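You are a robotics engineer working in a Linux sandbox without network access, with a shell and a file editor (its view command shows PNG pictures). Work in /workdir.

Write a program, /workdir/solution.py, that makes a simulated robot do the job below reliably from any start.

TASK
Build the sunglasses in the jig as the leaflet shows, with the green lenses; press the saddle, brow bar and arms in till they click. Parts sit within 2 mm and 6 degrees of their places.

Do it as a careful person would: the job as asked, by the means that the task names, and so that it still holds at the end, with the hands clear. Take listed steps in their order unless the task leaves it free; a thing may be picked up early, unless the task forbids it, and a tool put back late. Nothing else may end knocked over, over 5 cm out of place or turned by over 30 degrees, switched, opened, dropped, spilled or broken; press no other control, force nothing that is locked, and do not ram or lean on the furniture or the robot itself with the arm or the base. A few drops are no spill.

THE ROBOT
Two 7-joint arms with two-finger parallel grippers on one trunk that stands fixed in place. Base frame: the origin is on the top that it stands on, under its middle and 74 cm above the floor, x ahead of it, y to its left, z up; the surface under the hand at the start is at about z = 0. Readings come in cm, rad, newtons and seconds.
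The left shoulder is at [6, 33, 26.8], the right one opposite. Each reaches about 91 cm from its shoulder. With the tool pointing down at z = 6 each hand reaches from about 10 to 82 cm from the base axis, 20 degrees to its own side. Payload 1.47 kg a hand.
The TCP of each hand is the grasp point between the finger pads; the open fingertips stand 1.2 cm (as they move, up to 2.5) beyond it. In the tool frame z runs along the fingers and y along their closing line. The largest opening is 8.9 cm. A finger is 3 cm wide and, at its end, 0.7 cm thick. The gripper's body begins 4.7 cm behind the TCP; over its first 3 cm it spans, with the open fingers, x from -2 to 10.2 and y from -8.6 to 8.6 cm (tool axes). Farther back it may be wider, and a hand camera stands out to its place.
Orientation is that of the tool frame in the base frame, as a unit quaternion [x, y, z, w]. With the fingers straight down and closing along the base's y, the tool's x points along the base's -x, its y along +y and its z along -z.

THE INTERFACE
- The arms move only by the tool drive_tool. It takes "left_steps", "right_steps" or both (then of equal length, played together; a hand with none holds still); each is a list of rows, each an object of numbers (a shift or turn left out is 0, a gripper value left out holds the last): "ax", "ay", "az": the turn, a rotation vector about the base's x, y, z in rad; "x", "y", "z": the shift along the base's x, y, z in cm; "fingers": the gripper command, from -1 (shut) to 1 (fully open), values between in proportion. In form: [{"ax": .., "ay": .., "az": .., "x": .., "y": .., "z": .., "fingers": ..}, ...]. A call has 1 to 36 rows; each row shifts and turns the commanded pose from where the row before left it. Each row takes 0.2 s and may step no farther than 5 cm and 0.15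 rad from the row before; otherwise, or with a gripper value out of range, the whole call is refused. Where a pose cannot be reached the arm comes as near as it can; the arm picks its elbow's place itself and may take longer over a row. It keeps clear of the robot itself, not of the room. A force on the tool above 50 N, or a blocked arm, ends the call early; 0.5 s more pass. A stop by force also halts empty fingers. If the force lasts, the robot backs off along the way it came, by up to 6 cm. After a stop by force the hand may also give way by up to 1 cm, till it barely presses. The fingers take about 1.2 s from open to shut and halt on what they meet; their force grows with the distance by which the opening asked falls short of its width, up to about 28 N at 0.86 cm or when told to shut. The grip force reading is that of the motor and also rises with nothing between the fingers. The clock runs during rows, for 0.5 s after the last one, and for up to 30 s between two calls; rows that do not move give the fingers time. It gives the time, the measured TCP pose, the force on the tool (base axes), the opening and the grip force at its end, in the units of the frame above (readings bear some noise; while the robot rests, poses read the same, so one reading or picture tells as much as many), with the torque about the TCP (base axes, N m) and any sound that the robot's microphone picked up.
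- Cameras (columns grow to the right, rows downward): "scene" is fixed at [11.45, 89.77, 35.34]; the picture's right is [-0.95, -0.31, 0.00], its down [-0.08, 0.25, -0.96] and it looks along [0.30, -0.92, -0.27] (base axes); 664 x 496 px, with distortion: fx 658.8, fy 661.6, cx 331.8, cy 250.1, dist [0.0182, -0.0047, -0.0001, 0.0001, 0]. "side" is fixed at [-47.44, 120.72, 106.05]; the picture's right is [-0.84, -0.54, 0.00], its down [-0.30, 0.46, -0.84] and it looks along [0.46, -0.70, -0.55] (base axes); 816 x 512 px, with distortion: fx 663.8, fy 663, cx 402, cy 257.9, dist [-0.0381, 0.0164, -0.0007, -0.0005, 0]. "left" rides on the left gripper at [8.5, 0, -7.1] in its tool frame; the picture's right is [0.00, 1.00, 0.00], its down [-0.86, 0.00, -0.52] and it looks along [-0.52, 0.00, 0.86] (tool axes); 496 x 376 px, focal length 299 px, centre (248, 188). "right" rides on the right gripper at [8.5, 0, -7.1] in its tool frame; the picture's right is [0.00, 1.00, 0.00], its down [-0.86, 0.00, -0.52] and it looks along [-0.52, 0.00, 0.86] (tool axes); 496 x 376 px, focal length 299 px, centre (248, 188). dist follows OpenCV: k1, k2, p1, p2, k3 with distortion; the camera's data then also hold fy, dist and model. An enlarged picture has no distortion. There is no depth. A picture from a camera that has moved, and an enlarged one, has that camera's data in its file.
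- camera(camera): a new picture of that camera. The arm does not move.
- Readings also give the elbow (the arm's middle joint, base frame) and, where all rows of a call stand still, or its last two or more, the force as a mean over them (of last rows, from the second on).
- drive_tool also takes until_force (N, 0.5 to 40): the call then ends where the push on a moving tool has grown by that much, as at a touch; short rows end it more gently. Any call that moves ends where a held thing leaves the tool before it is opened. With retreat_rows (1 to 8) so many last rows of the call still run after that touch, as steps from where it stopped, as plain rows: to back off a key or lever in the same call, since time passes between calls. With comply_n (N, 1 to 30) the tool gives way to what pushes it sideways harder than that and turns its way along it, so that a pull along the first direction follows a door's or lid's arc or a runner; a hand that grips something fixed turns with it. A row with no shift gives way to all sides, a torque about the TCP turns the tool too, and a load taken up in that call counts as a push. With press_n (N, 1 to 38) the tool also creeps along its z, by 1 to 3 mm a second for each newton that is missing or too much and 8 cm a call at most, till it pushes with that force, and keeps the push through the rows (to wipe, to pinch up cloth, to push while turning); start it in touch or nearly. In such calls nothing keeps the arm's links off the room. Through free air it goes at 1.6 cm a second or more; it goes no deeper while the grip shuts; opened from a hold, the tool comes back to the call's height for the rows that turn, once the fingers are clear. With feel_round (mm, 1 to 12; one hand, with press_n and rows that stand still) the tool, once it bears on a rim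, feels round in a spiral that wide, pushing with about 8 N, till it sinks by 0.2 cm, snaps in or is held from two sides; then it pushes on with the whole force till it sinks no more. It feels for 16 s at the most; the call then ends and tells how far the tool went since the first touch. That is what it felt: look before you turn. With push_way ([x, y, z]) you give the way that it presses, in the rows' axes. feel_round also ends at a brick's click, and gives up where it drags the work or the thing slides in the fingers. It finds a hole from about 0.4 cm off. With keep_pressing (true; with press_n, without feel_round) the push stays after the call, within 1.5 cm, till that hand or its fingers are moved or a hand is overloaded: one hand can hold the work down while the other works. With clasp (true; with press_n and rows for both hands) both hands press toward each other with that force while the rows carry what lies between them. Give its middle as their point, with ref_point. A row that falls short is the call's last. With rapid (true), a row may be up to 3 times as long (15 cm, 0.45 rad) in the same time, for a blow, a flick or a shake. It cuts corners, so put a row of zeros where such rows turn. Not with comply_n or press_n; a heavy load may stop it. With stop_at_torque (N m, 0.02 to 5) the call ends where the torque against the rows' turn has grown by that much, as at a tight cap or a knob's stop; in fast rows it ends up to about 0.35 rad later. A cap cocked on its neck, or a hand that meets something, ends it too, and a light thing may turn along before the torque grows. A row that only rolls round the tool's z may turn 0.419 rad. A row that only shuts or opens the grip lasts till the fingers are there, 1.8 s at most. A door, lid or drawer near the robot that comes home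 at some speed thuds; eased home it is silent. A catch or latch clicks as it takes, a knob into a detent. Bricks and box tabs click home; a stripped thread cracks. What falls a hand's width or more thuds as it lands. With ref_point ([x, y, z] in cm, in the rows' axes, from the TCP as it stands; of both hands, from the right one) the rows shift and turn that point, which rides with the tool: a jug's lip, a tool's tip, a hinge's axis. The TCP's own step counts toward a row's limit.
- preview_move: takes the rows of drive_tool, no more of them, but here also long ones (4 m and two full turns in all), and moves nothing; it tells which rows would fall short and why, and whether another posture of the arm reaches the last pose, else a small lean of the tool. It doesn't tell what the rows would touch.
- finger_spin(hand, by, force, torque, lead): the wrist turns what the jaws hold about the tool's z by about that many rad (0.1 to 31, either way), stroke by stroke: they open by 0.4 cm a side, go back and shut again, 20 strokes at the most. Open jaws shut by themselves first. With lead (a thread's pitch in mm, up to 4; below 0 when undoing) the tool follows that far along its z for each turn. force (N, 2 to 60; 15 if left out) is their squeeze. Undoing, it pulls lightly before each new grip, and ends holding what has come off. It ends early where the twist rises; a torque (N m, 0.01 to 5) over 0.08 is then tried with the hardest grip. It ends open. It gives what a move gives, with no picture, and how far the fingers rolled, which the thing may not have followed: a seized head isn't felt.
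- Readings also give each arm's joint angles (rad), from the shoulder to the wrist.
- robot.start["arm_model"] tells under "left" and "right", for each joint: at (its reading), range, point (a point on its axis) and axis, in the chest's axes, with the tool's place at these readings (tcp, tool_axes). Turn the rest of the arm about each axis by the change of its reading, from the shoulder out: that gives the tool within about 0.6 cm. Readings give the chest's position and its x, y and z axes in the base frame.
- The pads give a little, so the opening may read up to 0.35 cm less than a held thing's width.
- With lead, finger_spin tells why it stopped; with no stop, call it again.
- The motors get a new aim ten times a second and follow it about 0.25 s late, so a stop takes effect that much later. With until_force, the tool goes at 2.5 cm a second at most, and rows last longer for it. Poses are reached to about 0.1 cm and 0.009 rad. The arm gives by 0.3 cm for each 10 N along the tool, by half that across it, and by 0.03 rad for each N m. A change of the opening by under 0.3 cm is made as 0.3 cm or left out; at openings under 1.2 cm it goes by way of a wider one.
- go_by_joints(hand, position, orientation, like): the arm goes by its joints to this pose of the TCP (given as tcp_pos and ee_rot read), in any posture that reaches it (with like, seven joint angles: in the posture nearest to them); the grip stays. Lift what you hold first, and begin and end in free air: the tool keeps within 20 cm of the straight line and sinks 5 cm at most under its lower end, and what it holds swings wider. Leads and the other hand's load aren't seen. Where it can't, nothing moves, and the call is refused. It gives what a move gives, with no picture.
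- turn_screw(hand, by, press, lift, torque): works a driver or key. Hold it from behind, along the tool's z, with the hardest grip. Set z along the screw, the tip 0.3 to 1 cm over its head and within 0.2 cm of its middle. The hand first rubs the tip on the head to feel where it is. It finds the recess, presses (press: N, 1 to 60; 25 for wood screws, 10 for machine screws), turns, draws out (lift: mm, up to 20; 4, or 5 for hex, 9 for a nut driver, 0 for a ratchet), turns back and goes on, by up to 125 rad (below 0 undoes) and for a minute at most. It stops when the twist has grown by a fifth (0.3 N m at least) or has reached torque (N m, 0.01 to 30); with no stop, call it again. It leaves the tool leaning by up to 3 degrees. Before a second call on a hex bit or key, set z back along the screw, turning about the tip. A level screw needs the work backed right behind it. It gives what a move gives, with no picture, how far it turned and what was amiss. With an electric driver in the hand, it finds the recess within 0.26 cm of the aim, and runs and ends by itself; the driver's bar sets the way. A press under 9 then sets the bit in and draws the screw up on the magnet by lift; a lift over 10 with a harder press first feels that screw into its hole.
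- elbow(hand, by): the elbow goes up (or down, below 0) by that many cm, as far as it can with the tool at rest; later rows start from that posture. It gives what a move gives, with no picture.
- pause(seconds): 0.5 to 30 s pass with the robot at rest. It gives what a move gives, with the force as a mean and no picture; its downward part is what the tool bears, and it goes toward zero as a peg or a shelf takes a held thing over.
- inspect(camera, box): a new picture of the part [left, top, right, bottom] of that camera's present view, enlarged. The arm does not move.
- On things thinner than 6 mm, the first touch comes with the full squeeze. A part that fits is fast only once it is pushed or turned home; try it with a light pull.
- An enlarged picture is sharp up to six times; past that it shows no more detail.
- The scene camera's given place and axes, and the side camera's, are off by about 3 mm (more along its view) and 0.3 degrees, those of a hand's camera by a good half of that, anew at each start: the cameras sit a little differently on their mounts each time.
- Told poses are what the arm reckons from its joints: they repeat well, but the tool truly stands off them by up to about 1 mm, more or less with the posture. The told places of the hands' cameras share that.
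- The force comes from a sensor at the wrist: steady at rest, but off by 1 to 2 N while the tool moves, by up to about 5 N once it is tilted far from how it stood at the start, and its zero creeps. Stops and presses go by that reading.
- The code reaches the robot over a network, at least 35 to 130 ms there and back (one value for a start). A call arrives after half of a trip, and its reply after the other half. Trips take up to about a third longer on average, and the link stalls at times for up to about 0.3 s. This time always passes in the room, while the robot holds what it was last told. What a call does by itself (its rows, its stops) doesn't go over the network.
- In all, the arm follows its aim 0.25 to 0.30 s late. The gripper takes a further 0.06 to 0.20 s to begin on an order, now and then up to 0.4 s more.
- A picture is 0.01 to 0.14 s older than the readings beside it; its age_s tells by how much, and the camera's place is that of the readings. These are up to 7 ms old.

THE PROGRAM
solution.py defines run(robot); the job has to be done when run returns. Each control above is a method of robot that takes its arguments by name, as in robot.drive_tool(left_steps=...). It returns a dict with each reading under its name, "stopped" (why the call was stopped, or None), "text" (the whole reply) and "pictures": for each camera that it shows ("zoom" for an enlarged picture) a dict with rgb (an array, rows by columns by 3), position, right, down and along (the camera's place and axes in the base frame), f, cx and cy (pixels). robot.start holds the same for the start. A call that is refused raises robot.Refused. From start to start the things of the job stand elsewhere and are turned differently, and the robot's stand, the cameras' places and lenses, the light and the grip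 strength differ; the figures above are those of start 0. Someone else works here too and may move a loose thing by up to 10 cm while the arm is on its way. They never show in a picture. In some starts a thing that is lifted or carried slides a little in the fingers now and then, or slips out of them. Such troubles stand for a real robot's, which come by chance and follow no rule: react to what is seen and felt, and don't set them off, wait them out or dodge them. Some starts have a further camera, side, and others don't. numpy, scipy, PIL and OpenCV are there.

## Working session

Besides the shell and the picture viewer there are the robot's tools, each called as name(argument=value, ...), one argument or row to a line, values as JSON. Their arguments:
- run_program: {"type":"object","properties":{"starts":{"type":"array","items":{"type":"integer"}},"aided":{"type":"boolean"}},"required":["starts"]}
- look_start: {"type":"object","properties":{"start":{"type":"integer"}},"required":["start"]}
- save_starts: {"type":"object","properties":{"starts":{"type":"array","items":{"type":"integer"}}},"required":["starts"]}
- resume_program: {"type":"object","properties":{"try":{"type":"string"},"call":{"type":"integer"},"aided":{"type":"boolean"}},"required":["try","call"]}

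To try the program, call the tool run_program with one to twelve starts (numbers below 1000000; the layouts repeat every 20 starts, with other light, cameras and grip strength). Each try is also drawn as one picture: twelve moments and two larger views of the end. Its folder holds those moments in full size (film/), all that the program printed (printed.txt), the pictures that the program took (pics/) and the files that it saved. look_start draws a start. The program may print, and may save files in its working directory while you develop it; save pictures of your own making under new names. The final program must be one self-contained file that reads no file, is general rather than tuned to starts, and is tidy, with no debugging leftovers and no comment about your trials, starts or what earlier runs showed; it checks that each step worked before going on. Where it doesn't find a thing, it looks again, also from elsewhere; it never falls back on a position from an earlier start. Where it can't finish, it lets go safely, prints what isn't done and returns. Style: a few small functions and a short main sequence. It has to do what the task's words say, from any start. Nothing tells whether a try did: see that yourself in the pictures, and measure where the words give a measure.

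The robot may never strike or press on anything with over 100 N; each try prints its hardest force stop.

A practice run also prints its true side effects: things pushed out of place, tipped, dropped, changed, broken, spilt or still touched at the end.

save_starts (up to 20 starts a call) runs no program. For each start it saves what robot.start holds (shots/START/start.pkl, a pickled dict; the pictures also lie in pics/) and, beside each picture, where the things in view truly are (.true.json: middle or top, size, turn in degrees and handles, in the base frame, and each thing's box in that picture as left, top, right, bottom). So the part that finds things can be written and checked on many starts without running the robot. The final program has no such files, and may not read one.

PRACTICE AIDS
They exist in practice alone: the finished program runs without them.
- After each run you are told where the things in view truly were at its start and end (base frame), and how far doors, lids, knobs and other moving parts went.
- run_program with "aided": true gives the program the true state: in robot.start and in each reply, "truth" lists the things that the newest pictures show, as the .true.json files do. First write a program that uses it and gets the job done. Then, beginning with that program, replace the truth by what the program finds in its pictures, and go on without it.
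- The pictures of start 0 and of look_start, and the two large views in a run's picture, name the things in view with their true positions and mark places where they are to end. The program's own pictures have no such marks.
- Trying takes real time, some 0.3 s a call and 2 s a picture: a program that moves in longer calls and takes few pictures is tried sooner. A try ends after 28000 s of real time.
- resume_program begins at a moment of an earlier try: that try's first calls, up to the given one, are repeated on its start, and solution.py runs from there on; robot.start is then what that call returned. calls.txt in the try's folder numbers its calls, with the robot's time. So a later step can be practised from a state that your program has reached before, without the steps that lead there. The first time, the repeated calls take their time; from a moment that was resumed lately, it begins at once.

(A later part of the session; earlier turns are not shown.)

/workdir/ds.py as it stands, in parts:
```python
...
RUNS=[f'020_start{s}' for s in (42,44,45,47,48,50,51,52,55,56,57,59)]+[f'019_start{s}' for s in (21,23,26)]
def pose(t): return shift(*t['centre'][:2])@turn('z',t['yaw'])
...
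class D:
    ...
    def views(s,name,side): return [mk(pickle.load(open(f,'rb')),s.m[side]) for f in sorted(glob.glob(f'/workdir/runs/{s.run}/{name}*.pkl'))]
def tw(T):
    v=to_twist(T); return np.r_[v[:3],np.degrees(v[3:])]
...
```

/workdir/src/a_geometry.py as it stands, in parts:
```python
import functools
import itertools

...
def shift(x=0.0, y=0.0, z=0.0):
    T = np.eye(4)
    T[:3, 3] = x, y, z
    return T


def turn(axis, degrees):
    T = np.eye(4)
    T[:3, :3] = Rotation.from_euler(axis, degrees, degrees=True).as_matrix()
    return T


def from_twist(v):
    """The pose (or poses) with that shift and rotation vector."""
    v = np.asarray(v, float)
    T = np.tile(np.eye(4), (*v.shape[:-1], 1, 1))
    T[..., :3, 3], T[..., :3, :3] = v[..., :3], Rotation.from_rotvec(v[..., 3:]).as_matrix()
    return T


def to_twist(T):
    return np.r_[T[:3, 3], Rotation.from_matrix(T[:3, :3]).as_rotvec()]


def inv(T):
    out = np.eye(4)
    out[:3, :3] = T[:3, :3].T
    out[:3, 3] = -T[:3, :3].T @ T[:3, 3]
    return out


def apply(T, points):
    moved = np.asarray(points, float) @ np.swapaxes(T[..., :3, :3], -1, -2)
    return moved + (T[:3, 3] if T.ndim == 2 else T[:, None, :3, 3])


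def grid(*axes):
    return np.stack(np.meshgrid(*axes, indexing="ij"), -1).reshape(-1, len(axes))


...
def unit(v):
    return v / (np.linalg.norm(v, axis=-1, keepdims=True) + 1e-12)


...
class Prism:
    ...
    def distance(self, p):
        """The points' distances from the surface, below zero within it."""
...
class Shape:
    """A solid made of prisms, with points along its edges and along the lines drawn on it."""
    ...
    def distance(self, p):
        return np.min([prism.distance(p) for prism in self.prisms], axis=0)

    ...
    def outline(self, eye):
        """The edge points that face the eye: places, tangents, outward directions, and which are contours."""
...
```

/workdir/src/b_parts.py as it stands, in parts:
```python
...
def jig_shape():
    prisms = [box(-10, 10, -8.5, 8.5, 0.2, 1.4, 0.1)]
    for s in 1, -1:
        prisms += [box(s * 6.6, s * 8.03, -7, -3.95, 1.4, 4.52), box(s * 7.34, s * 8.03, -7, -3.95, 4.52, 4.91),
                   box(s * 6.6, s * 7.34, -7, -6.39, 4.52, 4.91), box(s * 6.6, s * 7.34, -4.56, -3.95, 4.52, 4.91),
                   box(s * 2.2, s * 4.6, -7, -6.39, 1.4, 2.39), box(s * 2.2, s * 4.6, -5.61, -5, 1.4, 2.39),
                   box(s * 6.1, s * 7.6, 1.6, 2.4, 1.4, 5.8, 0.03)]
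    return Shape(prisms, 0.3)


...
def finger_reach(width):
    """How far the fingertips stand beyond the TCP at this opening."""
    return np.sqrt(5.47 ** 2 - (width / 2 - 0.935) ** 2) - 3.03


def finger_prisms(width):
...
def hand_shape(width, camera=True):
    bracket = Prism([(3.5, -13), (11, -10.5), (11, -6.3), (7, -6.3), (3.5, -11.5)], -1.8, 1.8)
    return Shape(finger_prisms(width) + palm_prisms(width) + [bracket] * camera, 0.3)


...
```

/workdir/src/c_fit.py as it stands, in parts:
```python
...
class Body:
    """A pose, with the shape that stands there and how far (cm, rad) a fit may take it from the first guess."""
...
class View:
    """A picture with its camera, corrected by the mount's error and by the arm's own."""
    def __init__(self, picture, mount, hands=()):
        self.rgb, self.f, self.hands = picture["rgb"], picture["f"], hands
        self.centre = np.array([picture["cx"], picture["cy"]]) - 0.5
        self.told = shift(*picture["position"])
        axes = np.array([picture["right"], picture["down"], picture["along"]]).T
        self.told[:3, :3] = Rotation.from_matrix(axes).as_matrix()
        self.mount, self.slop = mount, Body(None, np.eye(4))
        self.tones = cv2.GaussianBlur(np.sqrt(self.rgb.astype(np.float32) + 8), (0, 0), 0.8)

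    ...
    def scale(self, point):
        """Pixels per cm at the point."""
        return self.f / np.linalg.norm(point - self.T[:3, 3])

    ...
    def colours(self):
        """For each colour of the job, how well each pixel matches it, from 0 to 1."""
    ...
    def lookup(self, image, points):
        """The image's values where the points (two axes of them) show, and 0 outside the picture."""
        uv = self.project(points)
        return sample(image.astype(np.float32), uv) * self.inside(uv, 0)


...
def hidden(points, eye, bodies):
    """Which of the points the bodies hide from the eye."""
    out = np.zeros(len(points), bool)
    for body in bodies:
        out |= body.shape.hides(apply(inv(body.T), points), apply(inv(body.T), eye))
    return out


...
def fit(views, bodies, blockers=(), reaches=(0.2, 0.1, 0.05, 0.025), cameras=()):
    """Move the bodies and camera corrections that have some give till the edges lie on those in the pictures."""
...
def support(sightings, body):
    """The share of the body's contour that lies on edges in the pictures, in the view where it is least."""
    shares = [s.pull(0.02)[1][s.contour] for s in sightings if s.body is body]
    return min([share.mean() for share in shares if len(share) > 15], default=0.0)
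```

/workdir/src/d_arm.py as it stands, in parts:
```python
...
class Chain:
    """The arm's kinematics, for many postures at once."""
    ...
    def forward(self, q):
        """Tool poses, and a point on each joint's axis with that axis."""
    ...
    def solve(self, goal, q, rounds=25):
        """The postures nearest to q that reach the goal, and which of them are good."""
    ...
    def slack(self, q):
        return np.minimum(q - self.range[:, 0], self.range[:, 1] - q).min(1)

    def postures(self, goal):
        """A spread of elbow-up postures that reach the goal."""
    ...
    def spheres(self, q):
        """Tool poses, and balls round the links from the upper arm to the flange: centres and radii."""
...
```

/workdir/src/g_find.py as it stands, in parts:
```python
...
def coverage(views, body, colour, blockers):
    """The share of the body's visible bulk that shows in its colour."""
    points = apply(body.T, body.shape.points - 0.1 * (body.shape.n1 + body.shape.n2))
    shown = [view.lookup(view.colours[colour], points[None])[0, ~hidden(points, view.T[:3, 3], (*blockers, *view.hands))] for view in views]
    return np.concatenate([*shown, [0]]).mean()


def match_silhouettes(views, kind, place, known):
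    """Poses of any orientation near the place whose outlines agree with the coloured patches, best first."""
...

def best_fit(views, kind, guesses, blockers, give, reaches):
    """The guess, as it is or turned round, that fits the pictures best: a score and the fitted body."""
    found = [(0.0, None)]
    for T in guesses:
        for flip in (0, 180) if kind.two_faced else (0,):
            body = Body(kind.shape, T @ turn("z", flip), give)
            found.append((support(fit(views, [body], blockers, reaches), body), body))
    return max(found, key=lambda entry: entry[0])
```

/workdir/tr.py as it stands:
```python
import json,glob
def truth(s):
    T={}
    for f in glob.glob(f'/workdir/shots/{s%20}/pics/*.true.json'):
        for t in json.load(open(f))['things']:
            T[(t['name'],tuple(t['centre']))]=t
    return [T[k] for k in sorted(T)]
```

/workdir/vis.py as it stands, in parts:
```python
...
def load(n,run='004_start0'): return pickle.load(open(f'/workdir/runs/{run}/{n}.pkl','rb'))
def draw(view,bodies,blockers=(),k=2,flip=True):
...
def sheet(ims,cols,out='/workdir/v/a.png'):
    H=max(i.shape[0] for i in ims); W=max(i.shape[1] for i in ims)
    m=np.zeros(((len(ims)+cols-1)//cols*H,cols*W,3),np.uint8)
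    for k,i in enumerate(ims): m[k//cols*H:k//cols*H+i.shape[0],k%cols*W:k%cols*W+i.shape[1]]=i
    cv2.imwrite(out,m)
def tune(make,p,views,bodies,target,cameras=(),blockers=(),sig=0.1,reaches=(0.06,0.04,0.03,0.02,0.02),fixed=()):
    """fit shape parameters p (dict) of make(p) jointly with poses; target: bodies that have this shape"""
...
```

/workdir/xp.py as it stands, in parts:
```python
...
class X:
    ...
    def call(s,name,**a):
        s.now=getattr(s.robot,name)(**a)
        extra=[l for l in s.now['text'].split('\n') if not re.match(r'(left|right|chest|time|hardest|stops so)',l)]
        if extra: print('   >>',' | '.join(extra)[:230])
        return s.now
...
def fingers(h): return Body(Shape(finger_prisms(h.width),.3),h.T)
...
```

View /workdir/v/a.png

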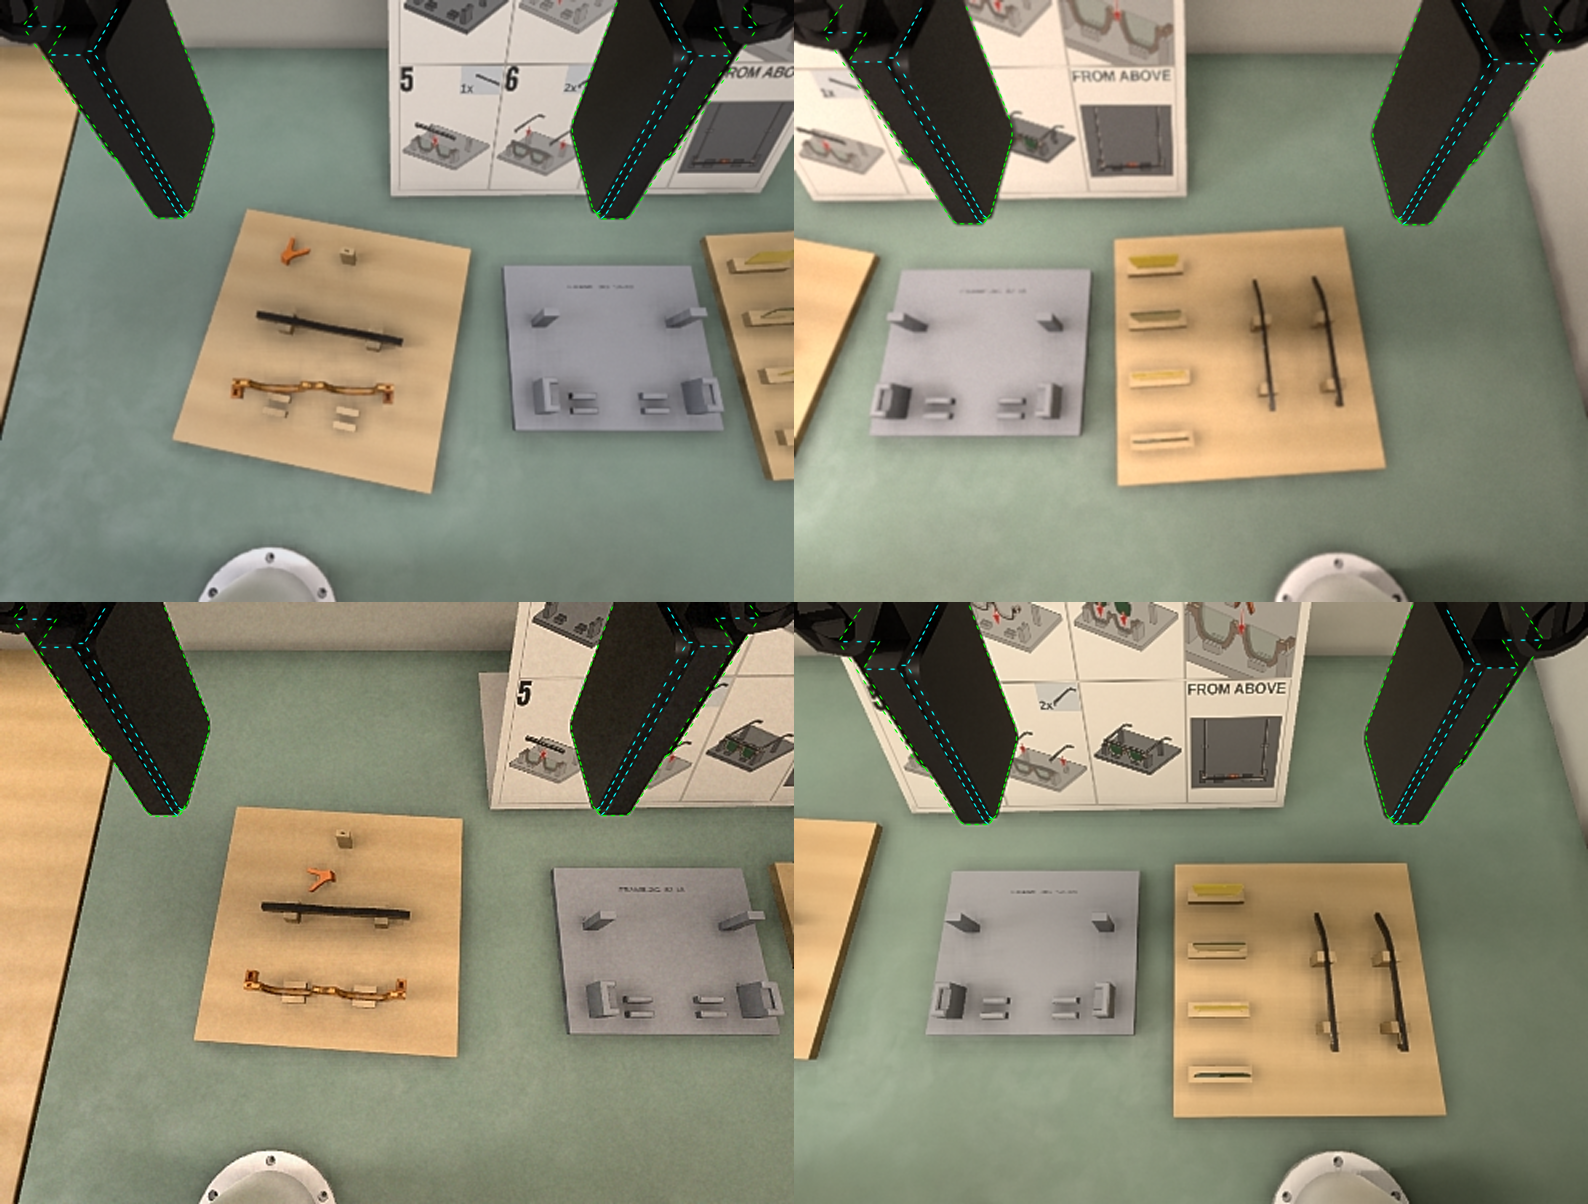

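```bash
cd /workdir; cat > t_mount2.py <<'E'
from ds import *
import types
K=types.SimpleNamespace(shape=SADDLE,colour='orange',two_faced=False)
res={}
for r in RUNS:
    d=D(r); V=d.views('saddle','left'); c=np.array(d.T['nose saddle']['centre'])
    S0=best_fit(V,K,match_silhouettes(V,K,c,[])[:1],[],[.5]*3+[.2]*3,(.12,.06,.03,.02))[1]
    for mode in 'jig','both','both_freez','all':
        d=D(r); d.jig.guess=d.jig.T; bodies=[d.jig]; Vs=[v for k in d.m for v in d.views('jig_'+k,k)]
        if mode!='jig':
            for k in d.m:
                v=d.views('survey_'+k,k)[0]; p=pickle.load(open(f'runs/{r}/survey_{k}.pkl','rb')); v.hands=(); Vs.append(v)
                bodies.append(Body(Shape(finger_prisms(p['wl' if k=='left' else 'wr']),.3),p['TL' if k=='left' else 'TR']))
        if mode=='both_freez': d.jig.give=np.array([1,1,.2,.001,.001,.1])
        if mode=='all': bodies+=[Body(s,pose(d.T[k+' sunglasses parts board']),ON_TABLE) for k,s in (('left',LEFT_BOARD),('right',RIGHT_BOARD))]
        fit(Vs,bodies,cameras=list(d.m.values()),reaches=(.15,.08,.04,.03))
        b=Body(SADDLE,S0.T,[.5]*3+[.2]*3); s=support(fit(d.views('saddle','left'),[b],reaches=(.1,.05,.03,.02)),b); low=apply(b.T,SADDLE.points)[:,2].min(); low-=1.2*(low>.6)
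        A=Body(TEMPLE,pose(d.T['right sunglasses parts board'])@shift(2,-6.48,3.6)@turn('z',90),[.5]*3+[.1]*3); fit(d.views('board_right','right'),[A],[Body(RIGHT_BOARD,pose(d.T['right sunglasses parts board']))])
        res.setdefault(mode,[]).append([low,s,apply(A.T,[3,0,0])[2],d.jig.T[2,3],*tw(d.m['left'].T)[:4],*tw(d.m['right'].T)[:4]])
for k,a in res.items(): a=np.array(a); print(k,'\n',np.median(a,0),'\n',a.std(0))
E
python t_mount2.py
```

```text
jig 
 [ 0.065  0.835  3.661 -0.001 -0.056 -0.02  -0.115  0.141  0.039  0.111  0.027  0.132] 
 [0.068 0.097 0.078 0.003 0.097 0.09  0.197 0.071 0.068 0.128 0.16  0.077]
both 
 [ 0.072  0.847  3.648 -0.011 -0.076 -0.011 -0.104  0.166  0.104  0.113  0.065  0.187] 
 [0.052 0.072 0.074 0.006 0.108 0.095 0.195 0.081 0.095 0.119 0.158 0.128]
both_freez 
 [-0.014  0.847  3.544 -0.13  -0.086 -0.039 -0.047  0.207  0.11   0.058  0.137  0.226] 
 [0.068 0.083 0.09  0.062 0.109 0.101 0.194 0.08  0.094 0.12  0.158 0.134]
all 
 [ 0.064  0.844  3.654 -0.004 -0.051 -0.038 -0.122  0.118  0.087  0.089  0.047  0.138] 
 [0.053 0.097 0.069 0.005 0.104 0.101 0.198 0.088 0.098 0.132 0.16  0.14 ]
```

```bash
cd /workdir; cat > t_jig2.py <<'E'
from ds import *
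def make(p):
    prisms = [box(-p['X'], p['X'], -p['Y'], p['Y'], p['z0'], p['z1'], p['bev'])]
    for s in 1, -1:
        prisms += [box(s * p['t0'], s * p['t1'], p['ya'], p['yb'], p['z1'], p['tz']), box(s * 7.34, s * p['t1'], p['ya'], p['yb'], p['tz'], p['tZ']),
                   box(s * p['t0'], s * 7.34, p['ya'], -6.39, p['tz'], p['tZ']), box(s * p['t0'], s * 7.34, -4.56, p['yb'], p['tz'], p['tZ']),
                   box(s * 2.2, s * 4.6, p['ya'], -6.39, p['z1'], p['sz']), box(s * 2.2, s * 4.6, -5.61, -5, p['z1'], p['sz']),
                   box(s * p['p0'], s * p['p1'], p['py0'], p['py1'], p['z1'], p['pz'], 0.03)]
    return Shape(prisms, 0.3)
p=dict(X=10,Y=8.5,z0=.2,z1=1.4,bev=.1,t0=6.6,t1=8.03,ya=-7,yb=-3.95,tz=4.52,tZ=4.91,sz=2.39,p0=6.1,p1=7.6,py0=1.6,py1=2.4,pz=5.8)
V=[];Bs=[];M=[];J=[]
for r in RUNS[:12]:
    d=D(r); d.jig.guess=d.jig.T; B=[Body(s,pose(d.T[k+' sunglasses parts board']),ON_TABLE) for k,s in (('left',LEFT_BOARD),('right',RIGHT_BOARD))]
    for k,b in zip(d.m,B):
        for v in d.views('jig_'+k,k): v.only=[d.jig]; V.append(v)
        for v in d.views('board_'+k,k): v.only=[b]; V.append(v); fit([v],[b],reaches=(.2,.1))
    Bs+=[d.jig]+B; J.append(d.jig); M+=list(d.m.values())
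tune(make,p,V,Bs,J,cameras=M,sig=.1,reaches=(.06,.04,.03),fixed=('pz',))
print(np.mean([tw(m.T) for m in M],0),np.std([tw(m.T) for m in M],0))
sheet([draw(v,v.only,k=1.8) for v in V[:3]+V[5:6]],2)
E
time python t_jig2.py
```

```text
X=9.980 Y=8.460 z0=0.206 z1=1.309 bev=-0.058 t0=6.622 t1=8.012 ya=-7.004 yb=-3.961 tz=4.505 tZ=4.834 sz=2.310 p0=6.125 p1=7.618 py0=1.617 py1=2.410
[ 0.008 -0.022 -0.127  0.047 -0.003  0.006] [0.14  0.132 0.202 0.088 0.209 0.125]
real	0m13.512s
user	0m20.010s
sys	0m0.359s
```

View /workdir/v/a.png

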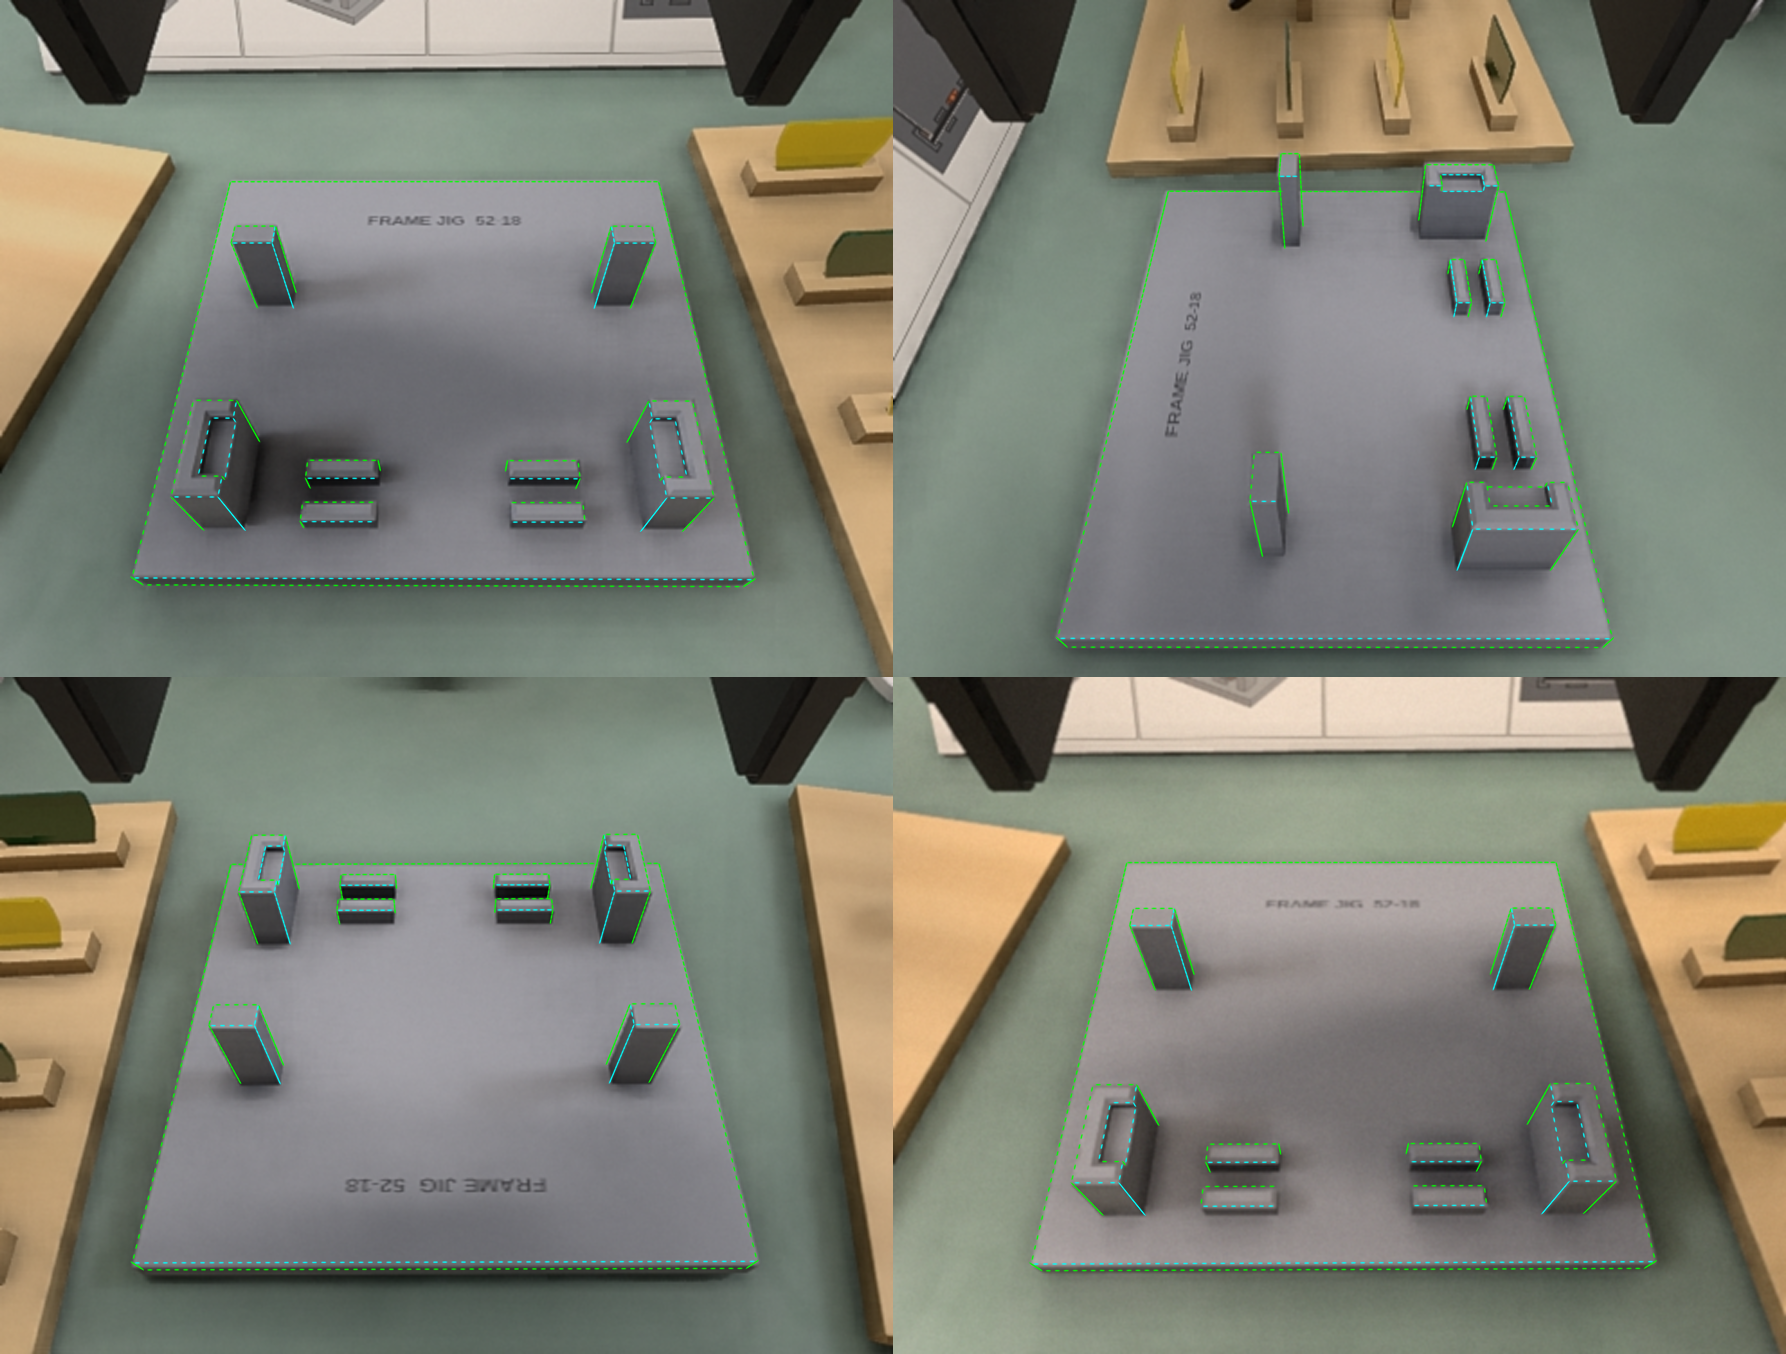

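```bash
cd /workdir; sed -i "s/bev=.1,/bev=.0,/; s/fixed=('pz',)/fixed=('bev',)/" t_jig2.py; python t_jig2.py; python - <<'E'
s=open('/workdir/src/b_parts.py').read()
s=s.replace("box(-10, 10, -8.5, 8.5, 0.2, 1.4, 0.1)","box(-10, 10, -8.48, 8.48, 0.2, 1.3)").replace(", 1.4, 4.52)",", 1.3, 4.52)").replace("4.91","4.84").replace("1.4, 2.39","1.3, 2.32").replace("2.4, 1.4, 5.8","2.4, 1.3, 5.8")
open('/workdir/src/b_parts.py','w').write(s)
E
rm v/cal_*; python t_mount2.py
```

```text
X=9.997 Y=8.485 z0=0.194 z1=1.328 t0=6.621 t1=8.012 ya=-7.003 yb=-3.960 tz=4.509 tZ=4.839 sz=2.314 p0=6.123 p1=7.617 py0=1.618 py1=2.411 pz=5.811
[ 0.008 -0.012 -0.127  0.063 -0.004  0.007] [0.14  0.135 0.202 0.089 0.208 0.123]
jig 
 [ 0.023  0.839  3.612 -0.    -0.054 -0.047 -0.12   0.107  0.044  0.077  0.025  0.119] 
 [0.06  0.091 0.074 0.003 0.098 0.092 0.2   0.073 0.066 0.132 0.157 0.084]
both 
 [ 0.027  0.847  3.616 -0.008 -0.087 -0.03  -0.111  0.188  0.101  0.099  0.062  0.217] 
 [0.049 0.074 0.07  0.006 0.112 0.095 0.198 0.078 0.096 0.124 0.159 0.127]
both_freez 
 [-0.031  0.849  3.554 -0.095 -0.092 -0.047 -0.067  0.212  0.103  0.062  0.105  0.226] 
 [0.062 0.08  0.077 0.058 0.113 0.103 0.195 0.079 0.094 0.122 0.157 0.133]
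all 
 [ 0.022  0.845  3.631  0.002 -0.049 -0.072 -0.131  0.106  0.09   0.073  0.057  0.132] 
 [0.034 0.087 0.064 0.006 0.107 0.099 0.194 0.088 0.097 0.133 0.16  0.14 ]
```

```bash
cd /workdir; cat > src/e_hand.py <<'E'


# ---------------------------------------------------------------- the hands

WIDE_OPEN = 8.87


class Trouble(Exception):
    """A step did not work out."""


class Hand:
    """One arm with its gripper and camera."""

    def __init__(self, cell, side):
        self.cell, self.side, self.sign = cell, side, 1 if side == "left" else -1
        self.chain = Chain(cell.now["arm_model"][side], np.array(cell.now["chest position"]))
        self.mount = Body(None, np.eye(4), [0.2] * 3 + [0.003] * 3)
        self.aim = self.T

    @property
    def T(self):
        T = shift(*self.cell.now[self.side + "_tcp_pos"])
        T[:3, :3] = Rotation.from_quat(self.cell.now[self.side + "_ee_rot"]).as_matrix()
        return T

    @property
    def joints(self):
        return np.array(self.cell.now[self.side + "_joint angles"])

    @property
    def width(self):
        return self.cell.now[self.side + "_width"]

    @property
    def other(self):
        return self.cell.hands[self.side == "left"]

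    @property
    def part(self):
        return next((part for part in self.cell.parts if part.base is self), None)

    def check_hold(self):
        part = self.part
        if part and self.width < 0.1:
            part.rest_on(None, part.T)
            raise Trouble(f"the {part.name} slipped out of the fingers")

    def drive(self, poses, width=None, **options):
        """One row to each pose; tells why the call stopped, if it did."""
        rows = []
        for T in poses:
            step = np.r_[T[:3, 3] - self.aim[:3, 3], to_twist(T @ inv(self.aim))[3:]]
            rows.append(dict(zip(("x", "y", "z", "ax", "ay", "az"), map(float, step))))
            if width is not None:
                rows[-1]["fingers"] = float(np.clip(2 * width / WIDE_OPEN - 1, -1, 1))
            self.aim = T
        stopped = self.cell.call("drive_tool", **{self.side + "_steps": rows}, **options)
        if stopped or "press_n" in options:
            self.aim = self.T
        self.check_hold()
        return stopped

    def move(self, goal, step=2.0, **options):
        """Go straight to the goal, that many cm a row."""
        way, swing = goal[:3, 3] - self.aim[:3, 3], to_twist(goal @ inv(self.aim))[3:]
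        count = int(np.clip(np.ceil(max(np.linalg.norm(way) / step, np.linalg.norm(swing) / 0.1)), 1, 36))
        shares = np.arange(1, count + 1)[:, None] / count
        poses = from_twist(shares * np.r_[0, 0, 0, swing]) @ self.aim
        poses[:, :3, 3] = self.aim[:3, 3] + shares * way
        return self.drive(poses, **options)

    def push(self, force, rows, **options):
        """Bear down where the tool stands."""
        self.drive([self.aim] * rows, press_n=force, push_way=[0, 0, -1], **options)

    def grip(self, width):
        self.drive([self.aim], width)

    def jump(self, goal, q):
        quaternion = Rotation.from_matrix(goal[:3, :3]).as_quat()
        stopped = self.cell.call("go_by_joints", hand=self.side, position=goal[:3, 3].tolist(),
                                 orientation=quaternion.tolist(), like=q.tolist())
        self.aim = self.T if stopped else goal
        self.check_hold()
        if stopped:
            raise Trouble(f"the {self.side} arm was stopped on its way: {stopped}")

    def picture(self):
        return View(self.cell.robot.camera(camera=self.side)["pictures"][self.side], self.mount, self.cell.grippers())

    def zoom(self, points, margin):
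        """An enlarged picture that takes in the points."""
        camera = apply(inv(self.T @ CAMERA @ self.mount.T), points)
        depth, size = np.maximum(camera[:, 2:], 5), np.array([248, 188])
        uv = np.clip(camera[:, :2] / depth * 299, -size, size)
        half = size * np.clip(((np.ptp(uv, axis=0) / 2 + margin * 299 / depth.min()) / size).max(), 1 / 6, 1)
        middle = size + np.clip((uv.min(0) + uv.max(0)) / 2, half - size, size - half)
        frame = [int(round(v)) for v in (*(middle - half), *(middle + half))]
        return View(self.cell.robot.inspect(camera=self.side, box=frame)["pictures"]["zoom"], self.mount, self.cell.grippers())


def viewpoint(target, distance, heading, pitch, lift=0):
    """The tool pose whose camera sees the target along this heading and pitch, lift degrees off its axis, away from the fingers."""
    eye = apply(shift(*target) @ turn("z", heading) @ turn("y", pitch), [-distance, 0, 0])
    return shift(*eye) @ turn("z", heading) @ turn("y", pitch - lift - 58.77) @ DOWN @ shift(*-CAMERA[:3, 3])
E
cat > src/f_route.py <<'E'


# ---------------------------------------------------------------- getting about

TRAVEL_HEIGHT = 7.3


def hand_balls(width, load=None):
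    """Balls (x, y, z, radius) round the hand, and round the points of its load, in the tool's axes."""
    y, tip = width / 2, finger_reach(width)
    balls = [(0, 0, -10, 5.8), (8.9, 0, -8.4, 2.8), (-4.5, 0, -10, 2.8)]
    for s in 1, -1:
        balls += [(0, s * (y + 0.3), tip - 1.4, 1.9), (0, s * (y + 1), tip - 4, 2), (0, s * (3 + 0.8 * y), -6, 2.8)]
    return np.array(balls + [(*p, 0.6) for p in (() if load is None else load)])


def present_balls(hand):
    return hand_balls(hand.width, hand.part and apply(hand.part.relative, hand.part.shape.hull))


def arm_balls(hand, q, balls):
    T, centres, radii = hand.chain.spheres(q)
    return np.concatenate([centres, apply(T, balls[:, :3])], 1), np.r_[radii, balls[:, 3]]


def above(T, balls):
    """The pose straight over T at which the hand is high enough to travel."""
    return shift(z=max(0, TRAVEL_HEIGHT + 0.4 - (apply(T, balls[:, :3])[:, 2] - balls[:, 3]).min())) @ T


def room_gap(hand, q, balls, neighbour, floor=TRAVEL_HEIGHT):
    """For each posture, what is left (cm) beyond the needed distance from the room and from the rest of the robot."""
    cell = hand.cell
    centres, radii = arm_balls(hand, q, balls)
    x, y, z = centres.transpose(2, 0, 1)
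    gaps = [y - radii - cell.right_wall - 2.5, cell.far_wall - x - radii - 2, 10 * (z - radii - floor),
            np.hypot(x, y) - radii - np.where(z < 22, 9, 6)]
    if cell.leaflet:
        gaps.append(LEAFLET.distance(apply(inv(cell.leaflet.T), centres.reshape(-1, 3))).reshape(x.shape) - radii - 1.5)
    for sx, sy, sz in hand.chain.points[0], hand.other.chain.points[0]:
        gaps.append((np.linalg.norm([x - sx, y - sy, np.maximum(z - sz - 3, 0)], axis=0) - radii - 7)[:, 6:])
    if neighbour:
        apart = np.linalg.norm(centres[:, :, None] - neighbour[0][0], axis=3) - radii[:, None] - neighbour[1]
        gaps.append((apart - np.where(np.maximum(radii[:, None], neighbour[1]) > 4, 2.0, 0.5)).min(2))
    return np.min([gap.min(1) for gap in gaps], axis=0)


def other_arm(hand):
    return arm_balls(hand.other, hand.other.joints, present_balls(hand.other))


def awkwardness(hand, q, gap):
    near_limits, straight_wrist = np.maximum(0.4 - hand.chain.slack(q), 0), np.maximum(0.45 - np.abs(q[:, 5]), 0)
    return 0.3 * np.abs(q[:, 2]) + 4 * near_limits + 4 * straight_wrist + 0.25 * np.maximum(3 - gap, 0)


def choose_posture(hand, poses, balls, neighbour=None):
    """The best posture at the first pose from which straight moves reach the later ones: its cost and joints, or None."""
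    q = later = hand.chain.postures(poses[0])
    if len(q) == 0:
        return None
    gap = room_gap(hand, q, balls, neighbour)
    cost = np.where(gap > 0, awkwardness(hand, q, gap), np.inf)
    for T in poses[1:]:
        before = later
        later, reached = hand.chain.solve(T, before)
        gap = room_gap(hand, later, balls, None, floor=-9)
        good = reached & (gap > 0) & (np.abs(later - before).max(1) < 0.9)
        cost = np.maximum(cost, np.where(good, awkwardness(hand, later, gap), np.inf))
    best = np.argmin(cost + 0.05 * np.abs(q - hand.joints).sum(1))
    return (cost[best], q[best]) if np.isfinite(cost[best]) else None


def cheapest(options, judge):
    """Options begin with a cost; judge adds to it and gives a result, or None. Returns the best total and result, or None."""
    best = None
    for cost, *option in sorted(options, key=lambda entry: entry[0]):
        if best and cost > best[0] - 0.2:
            break
        verdict = judge(*option)
        if verdict and (best is None or cost + verdict[0] < best[0]):
            best = cost + verdict[0], verdict[1]
    return best


def routes(hand, goal):
    """Lists of postures that lead freely to the goal posture, short ones first."""
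    start, rng, balls, neighbour = hand.joints, np.random.default_rng(0), present_balls(hand), other_arm(hand)

    def raised(q):
        return q + 0.7 * (np.array([q[0], -0.35, q[2], 2.05, 0, 1.4, q[6]]) - q)

    def is_free(a, b):
        s = np.linspace(0, 1, int(8 + 12 * np.abs(b - a).max()))[:, None]
        p = hand.chain.forward(a + s * (b - a))[0][:, :3, 3]
        if np.linalg.norm(p - (p[0] + s * (p[-1] - p[0])), axis=1).max() > 16 or p[:, 2].min() < min(p[0, 2], p[-1, 2]) - 3.5:
            return False
        gap = room_gap(hand, a + s * (b - a), balls, neighbour)
        return gap.min() > min(0, gap[0] - 0.3) and gap[-1] > -0.3

    options = [[], [raised((start + goal) / 2)], [raised(start)], [raised(goal)], [raised(start), raised(goal)]]
    for k in range(400):
        options.append([raised(start + s * (goal - start)) + rng.normal(0, 0.15 + k / 800, 7) for s in np.sort(rng.random(1 + k % 3))])
    for stops in options:
        path = [start, *stops, goal]
        if all(hand.chain.slack(q[None])[0] > 0.1 for q in stops) and all(map(is_free, path, path[1:])):
            yield stops


def travel(hand, *poses, q=None):
    """Go through free air to the first pose, in a posture that keeps the arm clear there and at the later poses."""
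    if q is None:
        choice = choose_posture(hand, poses, present_balls(hand), other_arm(hand))
        if choice is None:
            raise Trouble(f"the {hand.side} hand cannot reach a pose")
        q = choice[1]
    for attempt in range(4):
        stops = next(itertools.islice(routes(hand, q), attempt, None), None)
        if stops is None:
            break
        try:
            for stop in stops:
                hand.jump(hand.chain.forward(stop)[0][0], stop)
            return hand.jump(poses[0], q)
        except hand.cell.robot.Refused:
            continue
    raise Trouble(f"the {hand.side} arm found no way")


def rise(hand):
    """Go straight up to the height for travel."""
    goal = above(hand.aim, present_balls(hand))
    if goal[2, 3] > hand.aim[2, 3] + 0.3:
        hand.move(goal, 1.5)


def park(hand):
    """Go to the place high over the hand's own side, from where its camera sees that half of the table."""
    rise(hand)
    goal = viewpoint([36, 21 * hand.sign, 0], 51, 0, 72)
    if np.abs(goal - hand.aim).max() > 0.05:
        travel(hand, goal)
    if not hand.part and hand.width < WIDE_OPEN - 0.5:
        hand.grip(WIDE_OPEN)


def park_both(cell):
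    try:
        park(cell.hands[0])
    except Trouble:
        park(cell.hands[1])
    for hand in cell.hands:
        park(hand)


def go_and_face(hand, points, headings, pitch, distance, blockers=()):
    """Go where the hand's camera sees the points freely, as nearly as may be along one of the headings; returns the heading."""
    target, balls, neighbour, options = (points.min(0) + points.max(0)) / 2, present_balls(hand), other_arm(hand), []
    for heading in range(0, 360, 12):
        off = np.abs((heading - np.array(headings) + 180) % 360 - 180).min()
        for steeper in (0, 12, 25) if off < 80 else ():
            T = viewpoint(target, distance, heading, pitch + steeper, 6)
            options.append((off / 35 + steeper / 20, T, heading))

    def judge(T, heading):
        choice = choose_posture(hand, [T], balls, neighbour)
        return choice and (choice[0] + 4 * hidden(points, (T @ CAMERA)[:3, 3], blockers).mean(), (T, choice[1], heading))

    best = cheapest(options, judge)
    if best is None:
        raise Trouble(f"the {hand.side} hand has no view of a place")
    travel(hand, best[1][0], q=best[1][1])
    return best[1][2]
E
cat > src/h_grasp.py <<'E'


# ---------------------------------------------------------------- the parts and the ways to hold them

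Grasp = collections.namedtuple("Grasp", "T width cost")
Kind = collections.namedtuple("Kind", "shape colour two_faced hover entry presses grasps")


def pinch(axis, width, point, tilt, slide=0.0):
    """The tool pose on a part for fingers that close along its axis, with the tips at the point, slid along their width."""
    lean = {"x": turn("x", -tilt) @ turn("z", 90), "y": turn("y", tilt), "z": turn("z", tilt) @ turn("x", -90)}[axis]
    return shift(*point) @ lean @ shift(slide) @ DOWN @ shift(z=-finger_reach(width))


def grasps(axis, width, *rows):
    """Each row holds a cost, then what pinch takes; the camera may be on either side."""
    return [Grasp(pinch(axis, width, *row) @ turn("z", flip), width, cost) for cost, *row in rows for flip in (0, 180)]


SIDES = (1, -1)
FRONT_KIND = Kind(
    FRONT, "orange", True, (0, 0, 1.0), 0.15, [],
    grasps("y", 0.69, (0, (0, 0, 2), 0), (0.6, (0, 0, 2.75), 0), *[row for s in SIDES for row in (
        (0.3, (s * 0.9, 0, 2), 0), (0.4, (0, 0, 2.2), s * 25), (1.5, (s * 4.5, 0, 1), 0))])
    + grasps("x", 2.35, *[row for s in SIDES for row in (
        (2, (0, -s * 0.25, 3.2), s * 55, s * 1.35), (2, (0, 0, 2.9), s * 40, s * 0.9), (2, (0, 0, 2.9), s * 25, s * 0.9),
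        (2, (0, -s * 0.27, 4), s * 90))])
    + grasps("z", 1.1, *[(2, (s * 7.95, y, 3.25), tilt) for s in SIDES for y, tilt in ((-0.27, 0), (0.6, 180))]))
LENS_KIND = Kind(
    LENS, "green", True, (0, 0, 3.7), 0.15, [],
    grasps("y", 0.22, (0, (0, 0, 2.2), 0), (0.5, (0, 0, 2.9), 0), *[(0.6, (0, 0, 2.5), s * 20) for s in SIDES])
    + grasps("x", 4.96, *[(0, (0, -s * 0.09, 2.4), s * 90) for s in SIDES])
    + grasps("z", 3.79, *[(0.5, (s * 0.8, -t * 0.09, 1.9), 90 - t * 90) for s in SIDES for t in SIDES]))
SADDLE_KIND = Kind(
    SADDLE, "orange", False, (0, 0.7, 1.0), 0.33, [pinch("x", 0, (0, 0.2, 0.385), 0)],
    grasps("x", 1.02, (0, (0, 0.55, 0.15), 55), (0.3, (0, 0.5, 0.1), 45, 0.7), (0.5, (0, 0.5, -0.05), 30, 1.35), (0.8, (0, 0.45, -0.3), 10, 1.6))
    + grasps("x", 2.58, *[row for s in SIDES for row in (
        (0, (0, 0.65 - s * 0.19, -2.6), s * 90), (0, (0, 0.65 - s * 0.19, -1.95), s * 60, s * 1.35))])
    + grasps("y", 0.52, *[(0, (s * x, 0.65, z), s * tilt, s * slide) for s in SIDES for x, z, tilt, slide in (
        (0.6, -1.5, 100, 1.5), (0.7, -1.5, 125, 1.2), (0.8, -1.35, 150, 0.6), (0.6, -1.6, 75, 1.5))]))
BROW_KIND = Kind(
    BROW, "black", False, (0, 0, 1.3), 0.4, [pinch("y", 0, (x, 0, z), 0) for x, z in ((0, 1.0), (6, 1.15), (-6, 1.15))],
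    grasps("y", 0.7, (0, (0, 0, 0.12), 0), *[row for s in SIDES for row in (
        (0.6, (s * 1.8, 0, 0.12), 0), (0.5, (s * 4, 0, 1.05), s * 145, -s * 1.35))])
    + grasps("z", 1.16, *[(0, (s * 4.4, -t * 0.28, 0.58), 90 - t * 90) for s in SIDES for t in SIDES]))
TEMPLE_KIND = Kind(
    TEMPLE, "black", False, (0, 0, 1.4), 0.38, [pinch("y", 0, (1.2, 0, 0.96), 0)],
    grasps("y", 0.44, (0, (1.2, 0, 0.15), 0), (0.2, (0.3, 0, 0.12), -33, 1.35), (0.9, (1.2, 0, 0.6), 0), (1.5, (3.9, 0, 0), 0),
           (0.5, (6, 0, 0.8), 180))
    + grasps("z", 0.68, *[(0, (x, -t * 0.17, 0.58), 90 - t * 90) for x in (5.5, 7) for t in SIDES]))


class Part:
    """A part of the sunglasses. Its base is what it rests on or is held by, or None while its place is unknown."""

    def __init__(self, name, kind, seat, host):
        self.name, self.kind, self.shape, self.seat, self.host = name, kind, kind.shape, seat, host
        self.base, self.relative, self.clicked, self.done = None, np.eye(4), False, False

    @property
    def T(self):
        return self.base.T @ self.relative if self.base else self.relative

    @property
    def goal(self):
        return self.host.T @ self.seat

    def rest_on(self, base, T):
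        self.base, self.relative = base, inv(base.T) @ T if base else T


def tilt_of(tool):
    return np.degrees(np.arccos(np.clip(-tool[2, 2], -1, 1)))


def clearance(tool, width, bodies, limit=0.5):
    """The least distance between the hand at this opening and the bodies, up to the limit."""
    hand = hand_shape(round(width, 1))
    for body in bodies:
        T = inv(tool) @ body.T
        limit = body.shape.gap(apply(inv(T), hand.points), hand.gap(apply(T, body.shape.points), limit))
    return limit


def headroom(tool, width):
    return apply(tool, hand_shape(round(width, 1)).points)[:, 2].min()


def seat_poses(part, hold):
    """The tool poses for a first look, for a close one, and at the seat."""
    hover = part.goal @ shift(*part.kind.hover) @ inv(hold)
    return shift(z=5.5) @ hover, hover, part.goal @ inv(hold)


def seating_cost(hand, part, hold, width):
    """How awkward it is to seat the part when it is held like this, or None where that cannot be done."""
    poses = seat_poses(part, hold)
    if tilt_of(poses[2]) > 66:
        return None
    obstacles = hand.cell.obstacles(part)
    gap = min(clearance(shift(z=part.kind.entry - 0.05) @ poses[2], w, obstacles) for w in (width, width + 1))
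    choice = gap > 0 and choose_posture(hand, poses, hand_balls(width + 1))
    return choice[0] + 3 * max(0.15 - gap, 0) if choice else None


def partners(hand, part, hold, width):
    """The grasps by which the other hand could take the part over and seat it, with their costs."""
    giver = [Body(hand_shape(round(w, 1)), inv(hold)) for w in (width, width + 0.8)]
    for grasp in part.kind.grasps:
        if tilt_of(part.goal @ grasp.T) < 66:
            gap = min(clearance(grasp.T @ shift(z=-back), grasp.width + 1.3, giver) for back in (0, 2))
            cost = seating_cost(hand.other, part, inv(grasp.T), grasp.width) if gap > 0.15 else None
            if cost is not None:
                opposed = max(0.0, -grasp.T[:3, 2] @ hold[2, :3] - 0.3)
                yield grasp.cost + cost + 4 * (0.5 - gap) + 2 * opposed, grasp


def plan_pick(cell, part):
    """The hand, the grasp and the opening by which to pick the part up."""
    obstacles = cell.obstacles(part)

    def judge(hand, grasp, opening):
        tool = part.T @ grasp.T
        ready, balls = tool @ shift(z=-2), hand_balls(opening)
        gap = min(clearance(T, w, obstacles) for T, w in ((tool, grasp.width), (tool, opening), (ready, opening), (shift(z=2) @ ready, opening)))
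        if gap < 0 or headroom(tool, grasp.width) < -0.1 or clearance(tool, opening, [part]) < 0.1:
            return None
        choice = choose_posture(hand, [above(ready, balls), ready, tool], balls)
        if choice is None:
            return None
        onward = seating_cost(hand, part, inv(grasp.T), grasp.width)
        if onward is None:
            onward = 4 + min([cost for cost, _ in partners(hand, part, inv(grasp.T), grasp.width)], default=20)
        return choice[0] + onward + 4 * max(0.15 - gap, 0), (hand, grasp, opening)

    options = [(grasp.cost + tilt_of(part.T @ grasp.T) / 60 + 1.4 - play - hand.sign * part.T[1, 3] / 40, hand, grasp, grasp.width + play)
               for grasp in part.kind.grasps if tilt_of(part.T @ grasp.T) < 52 for hand in cell.hands for play in (1.4, 0.7)]
    best = cheapest(options, judge)
    if best is None:
        raise Trouble(f"there is no room to grip the {part.name}")
    return best[1]


def plan_hand_over(giver, part):
    """The taker's grasp, and for the giver and the taker each a pose and a posture in which they meet."""
    taker, first = giver.other, inv(part.relative)

    def judge(grasp, meeting):
        held, ready = meeting @ first, meeting @ grasp.T @ shift(z=-9)
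        give = choose_posture(giver, [held, held @ shift(z=-7)], present_balls(giver))
        take = give and choose_posture(taker, [ready, meeting @ grasp.T], hand_balls(grasp.width + 1.3),
                                       arm_balls(giver, give[1], present_balls(giver)))
        return take and (give[0] + take[0], (grasp, held, give[1], ready, take[1]))

    options = []
    for cost, grasp in sorted(partners(giver, part, part.relative, giver.width), key=lambda entry: entry[0])[:4]:
        across = unit(giver.sign * (grasp.T[:3, 2] - first[:3, 2]))
        ahead = unit(np.cross(across, -grasp.T[:3, 2] - first[:3, 2] + 1e-3))
        upright = np.eye(4)
        upright[:3, :3] = ahead, across, np.cross(ahead, across)
        for x, z, *angles in grid((27, 35), (16, 22), (-25, 0, 25), (-40, 0, 40), (-35, 0, 35)):
            meeting = shift(x, 0, z) @ turn("xyz", angles) @ upright @ shift(*-grasp.T[:3, 3])
            options.append((cost + np.abs(angles).sum() / 70 + z / 20, grasp, meeting))
    best = cheapest(options, judge)
    return best and best[1]
E
cat >> src/g_find.py <<'E'


def slip_in_fingers(views, part, tool):
    """The part's pose after the shift and turn between the pads that best puts its colour within its outline."""
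    pad, radius = tool @ shift(z=2), part.shape.radius
    steps, swings = np.arange(-1.2, 1.21, 0.12), np.arange(-0.5, 0.5, 0.12 / radius)
    twists = grid(steps, (0,), steps, (0,), swings - swings[np.abs(swings).argmin()], (0,))
    poses = pad @ from_twist(twists) @ inv(pad) @ part.T
    score = -0.05 * np.linalg.norm(twists * [1, 0, 1, 0, 2, 0], axis=1)
    for view in views:
        eye = view.T[:3, 3]
        points, probes, _, out, contour = part.shape.outline(apply(inv(part.T), eye))
        use = np.flatnonzero(contour & ~hidden(apply(part.T, probes), eye, (part, *view.hands)))
        use = use[::len(use) // 90 + 1]
        if len(use) > 10:
            image = cv2.GaussianBlur(view.colours[part.kind.colour], (0, 0), 0.05 * view.scale(part.T[:3, 3]))
            for side in SIDES:
                score -= side * view.lookup(image, apply(poses, points[use] + 0.1 * side * out[use])).mean(1)
    return poses[score.argmax()]
E
python - <<'E'
s=open('/workdir/src/a_geometry.py').read()
s=s.replace("import functools\n","import collections\nimport functools\n")
open('/workdir/src/a_geometry.py','w').write(s)
s=open('/workdir/src/c_fit.py').read()
s=s.replace("self.mount, self.slop = mount, Body(None, np.eye(4))","self.mount, self.slop = mount, Body(None, np.eye(4), [0.05] * 3 + [0.002] * 3)")
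open('/workdir/src/c_fit.py','w').write(s)
s=open('/workdir/src/g_find.py').read()
i=s.index('def best_fit'); j=s.index('def slip_in_fingers')
s=s[:i]+'''def best_fit(views, kind, guesses, blockers, give, flip=False):
    """The pose that fits the pictures best, from the guesses and perhaps from them turned round; None if none fits."""
    found, reaches = [(0.5, None)], np.geomspace(0.06 + 0.03 * kind.shape.radius, 0.025, 4)
    for T in guesses:
        for angle in (0, 180) if flip else (0,):
            body = Body(kind.shape, T @ turn("z", angle), give)
            score = support(fit(views, [body], blockers, reaches, [view.slop for view in views]), body)
            if coverage(views, body, kind.colour, blockers) > 0.4:
                found.append((score, body.T))
    return max(found, key=lambda entry: entry[0])[1]


'''+s[j:]
open('/workdir/src/g_find.py','w').write(s)
E
```

```text
(no output)
```

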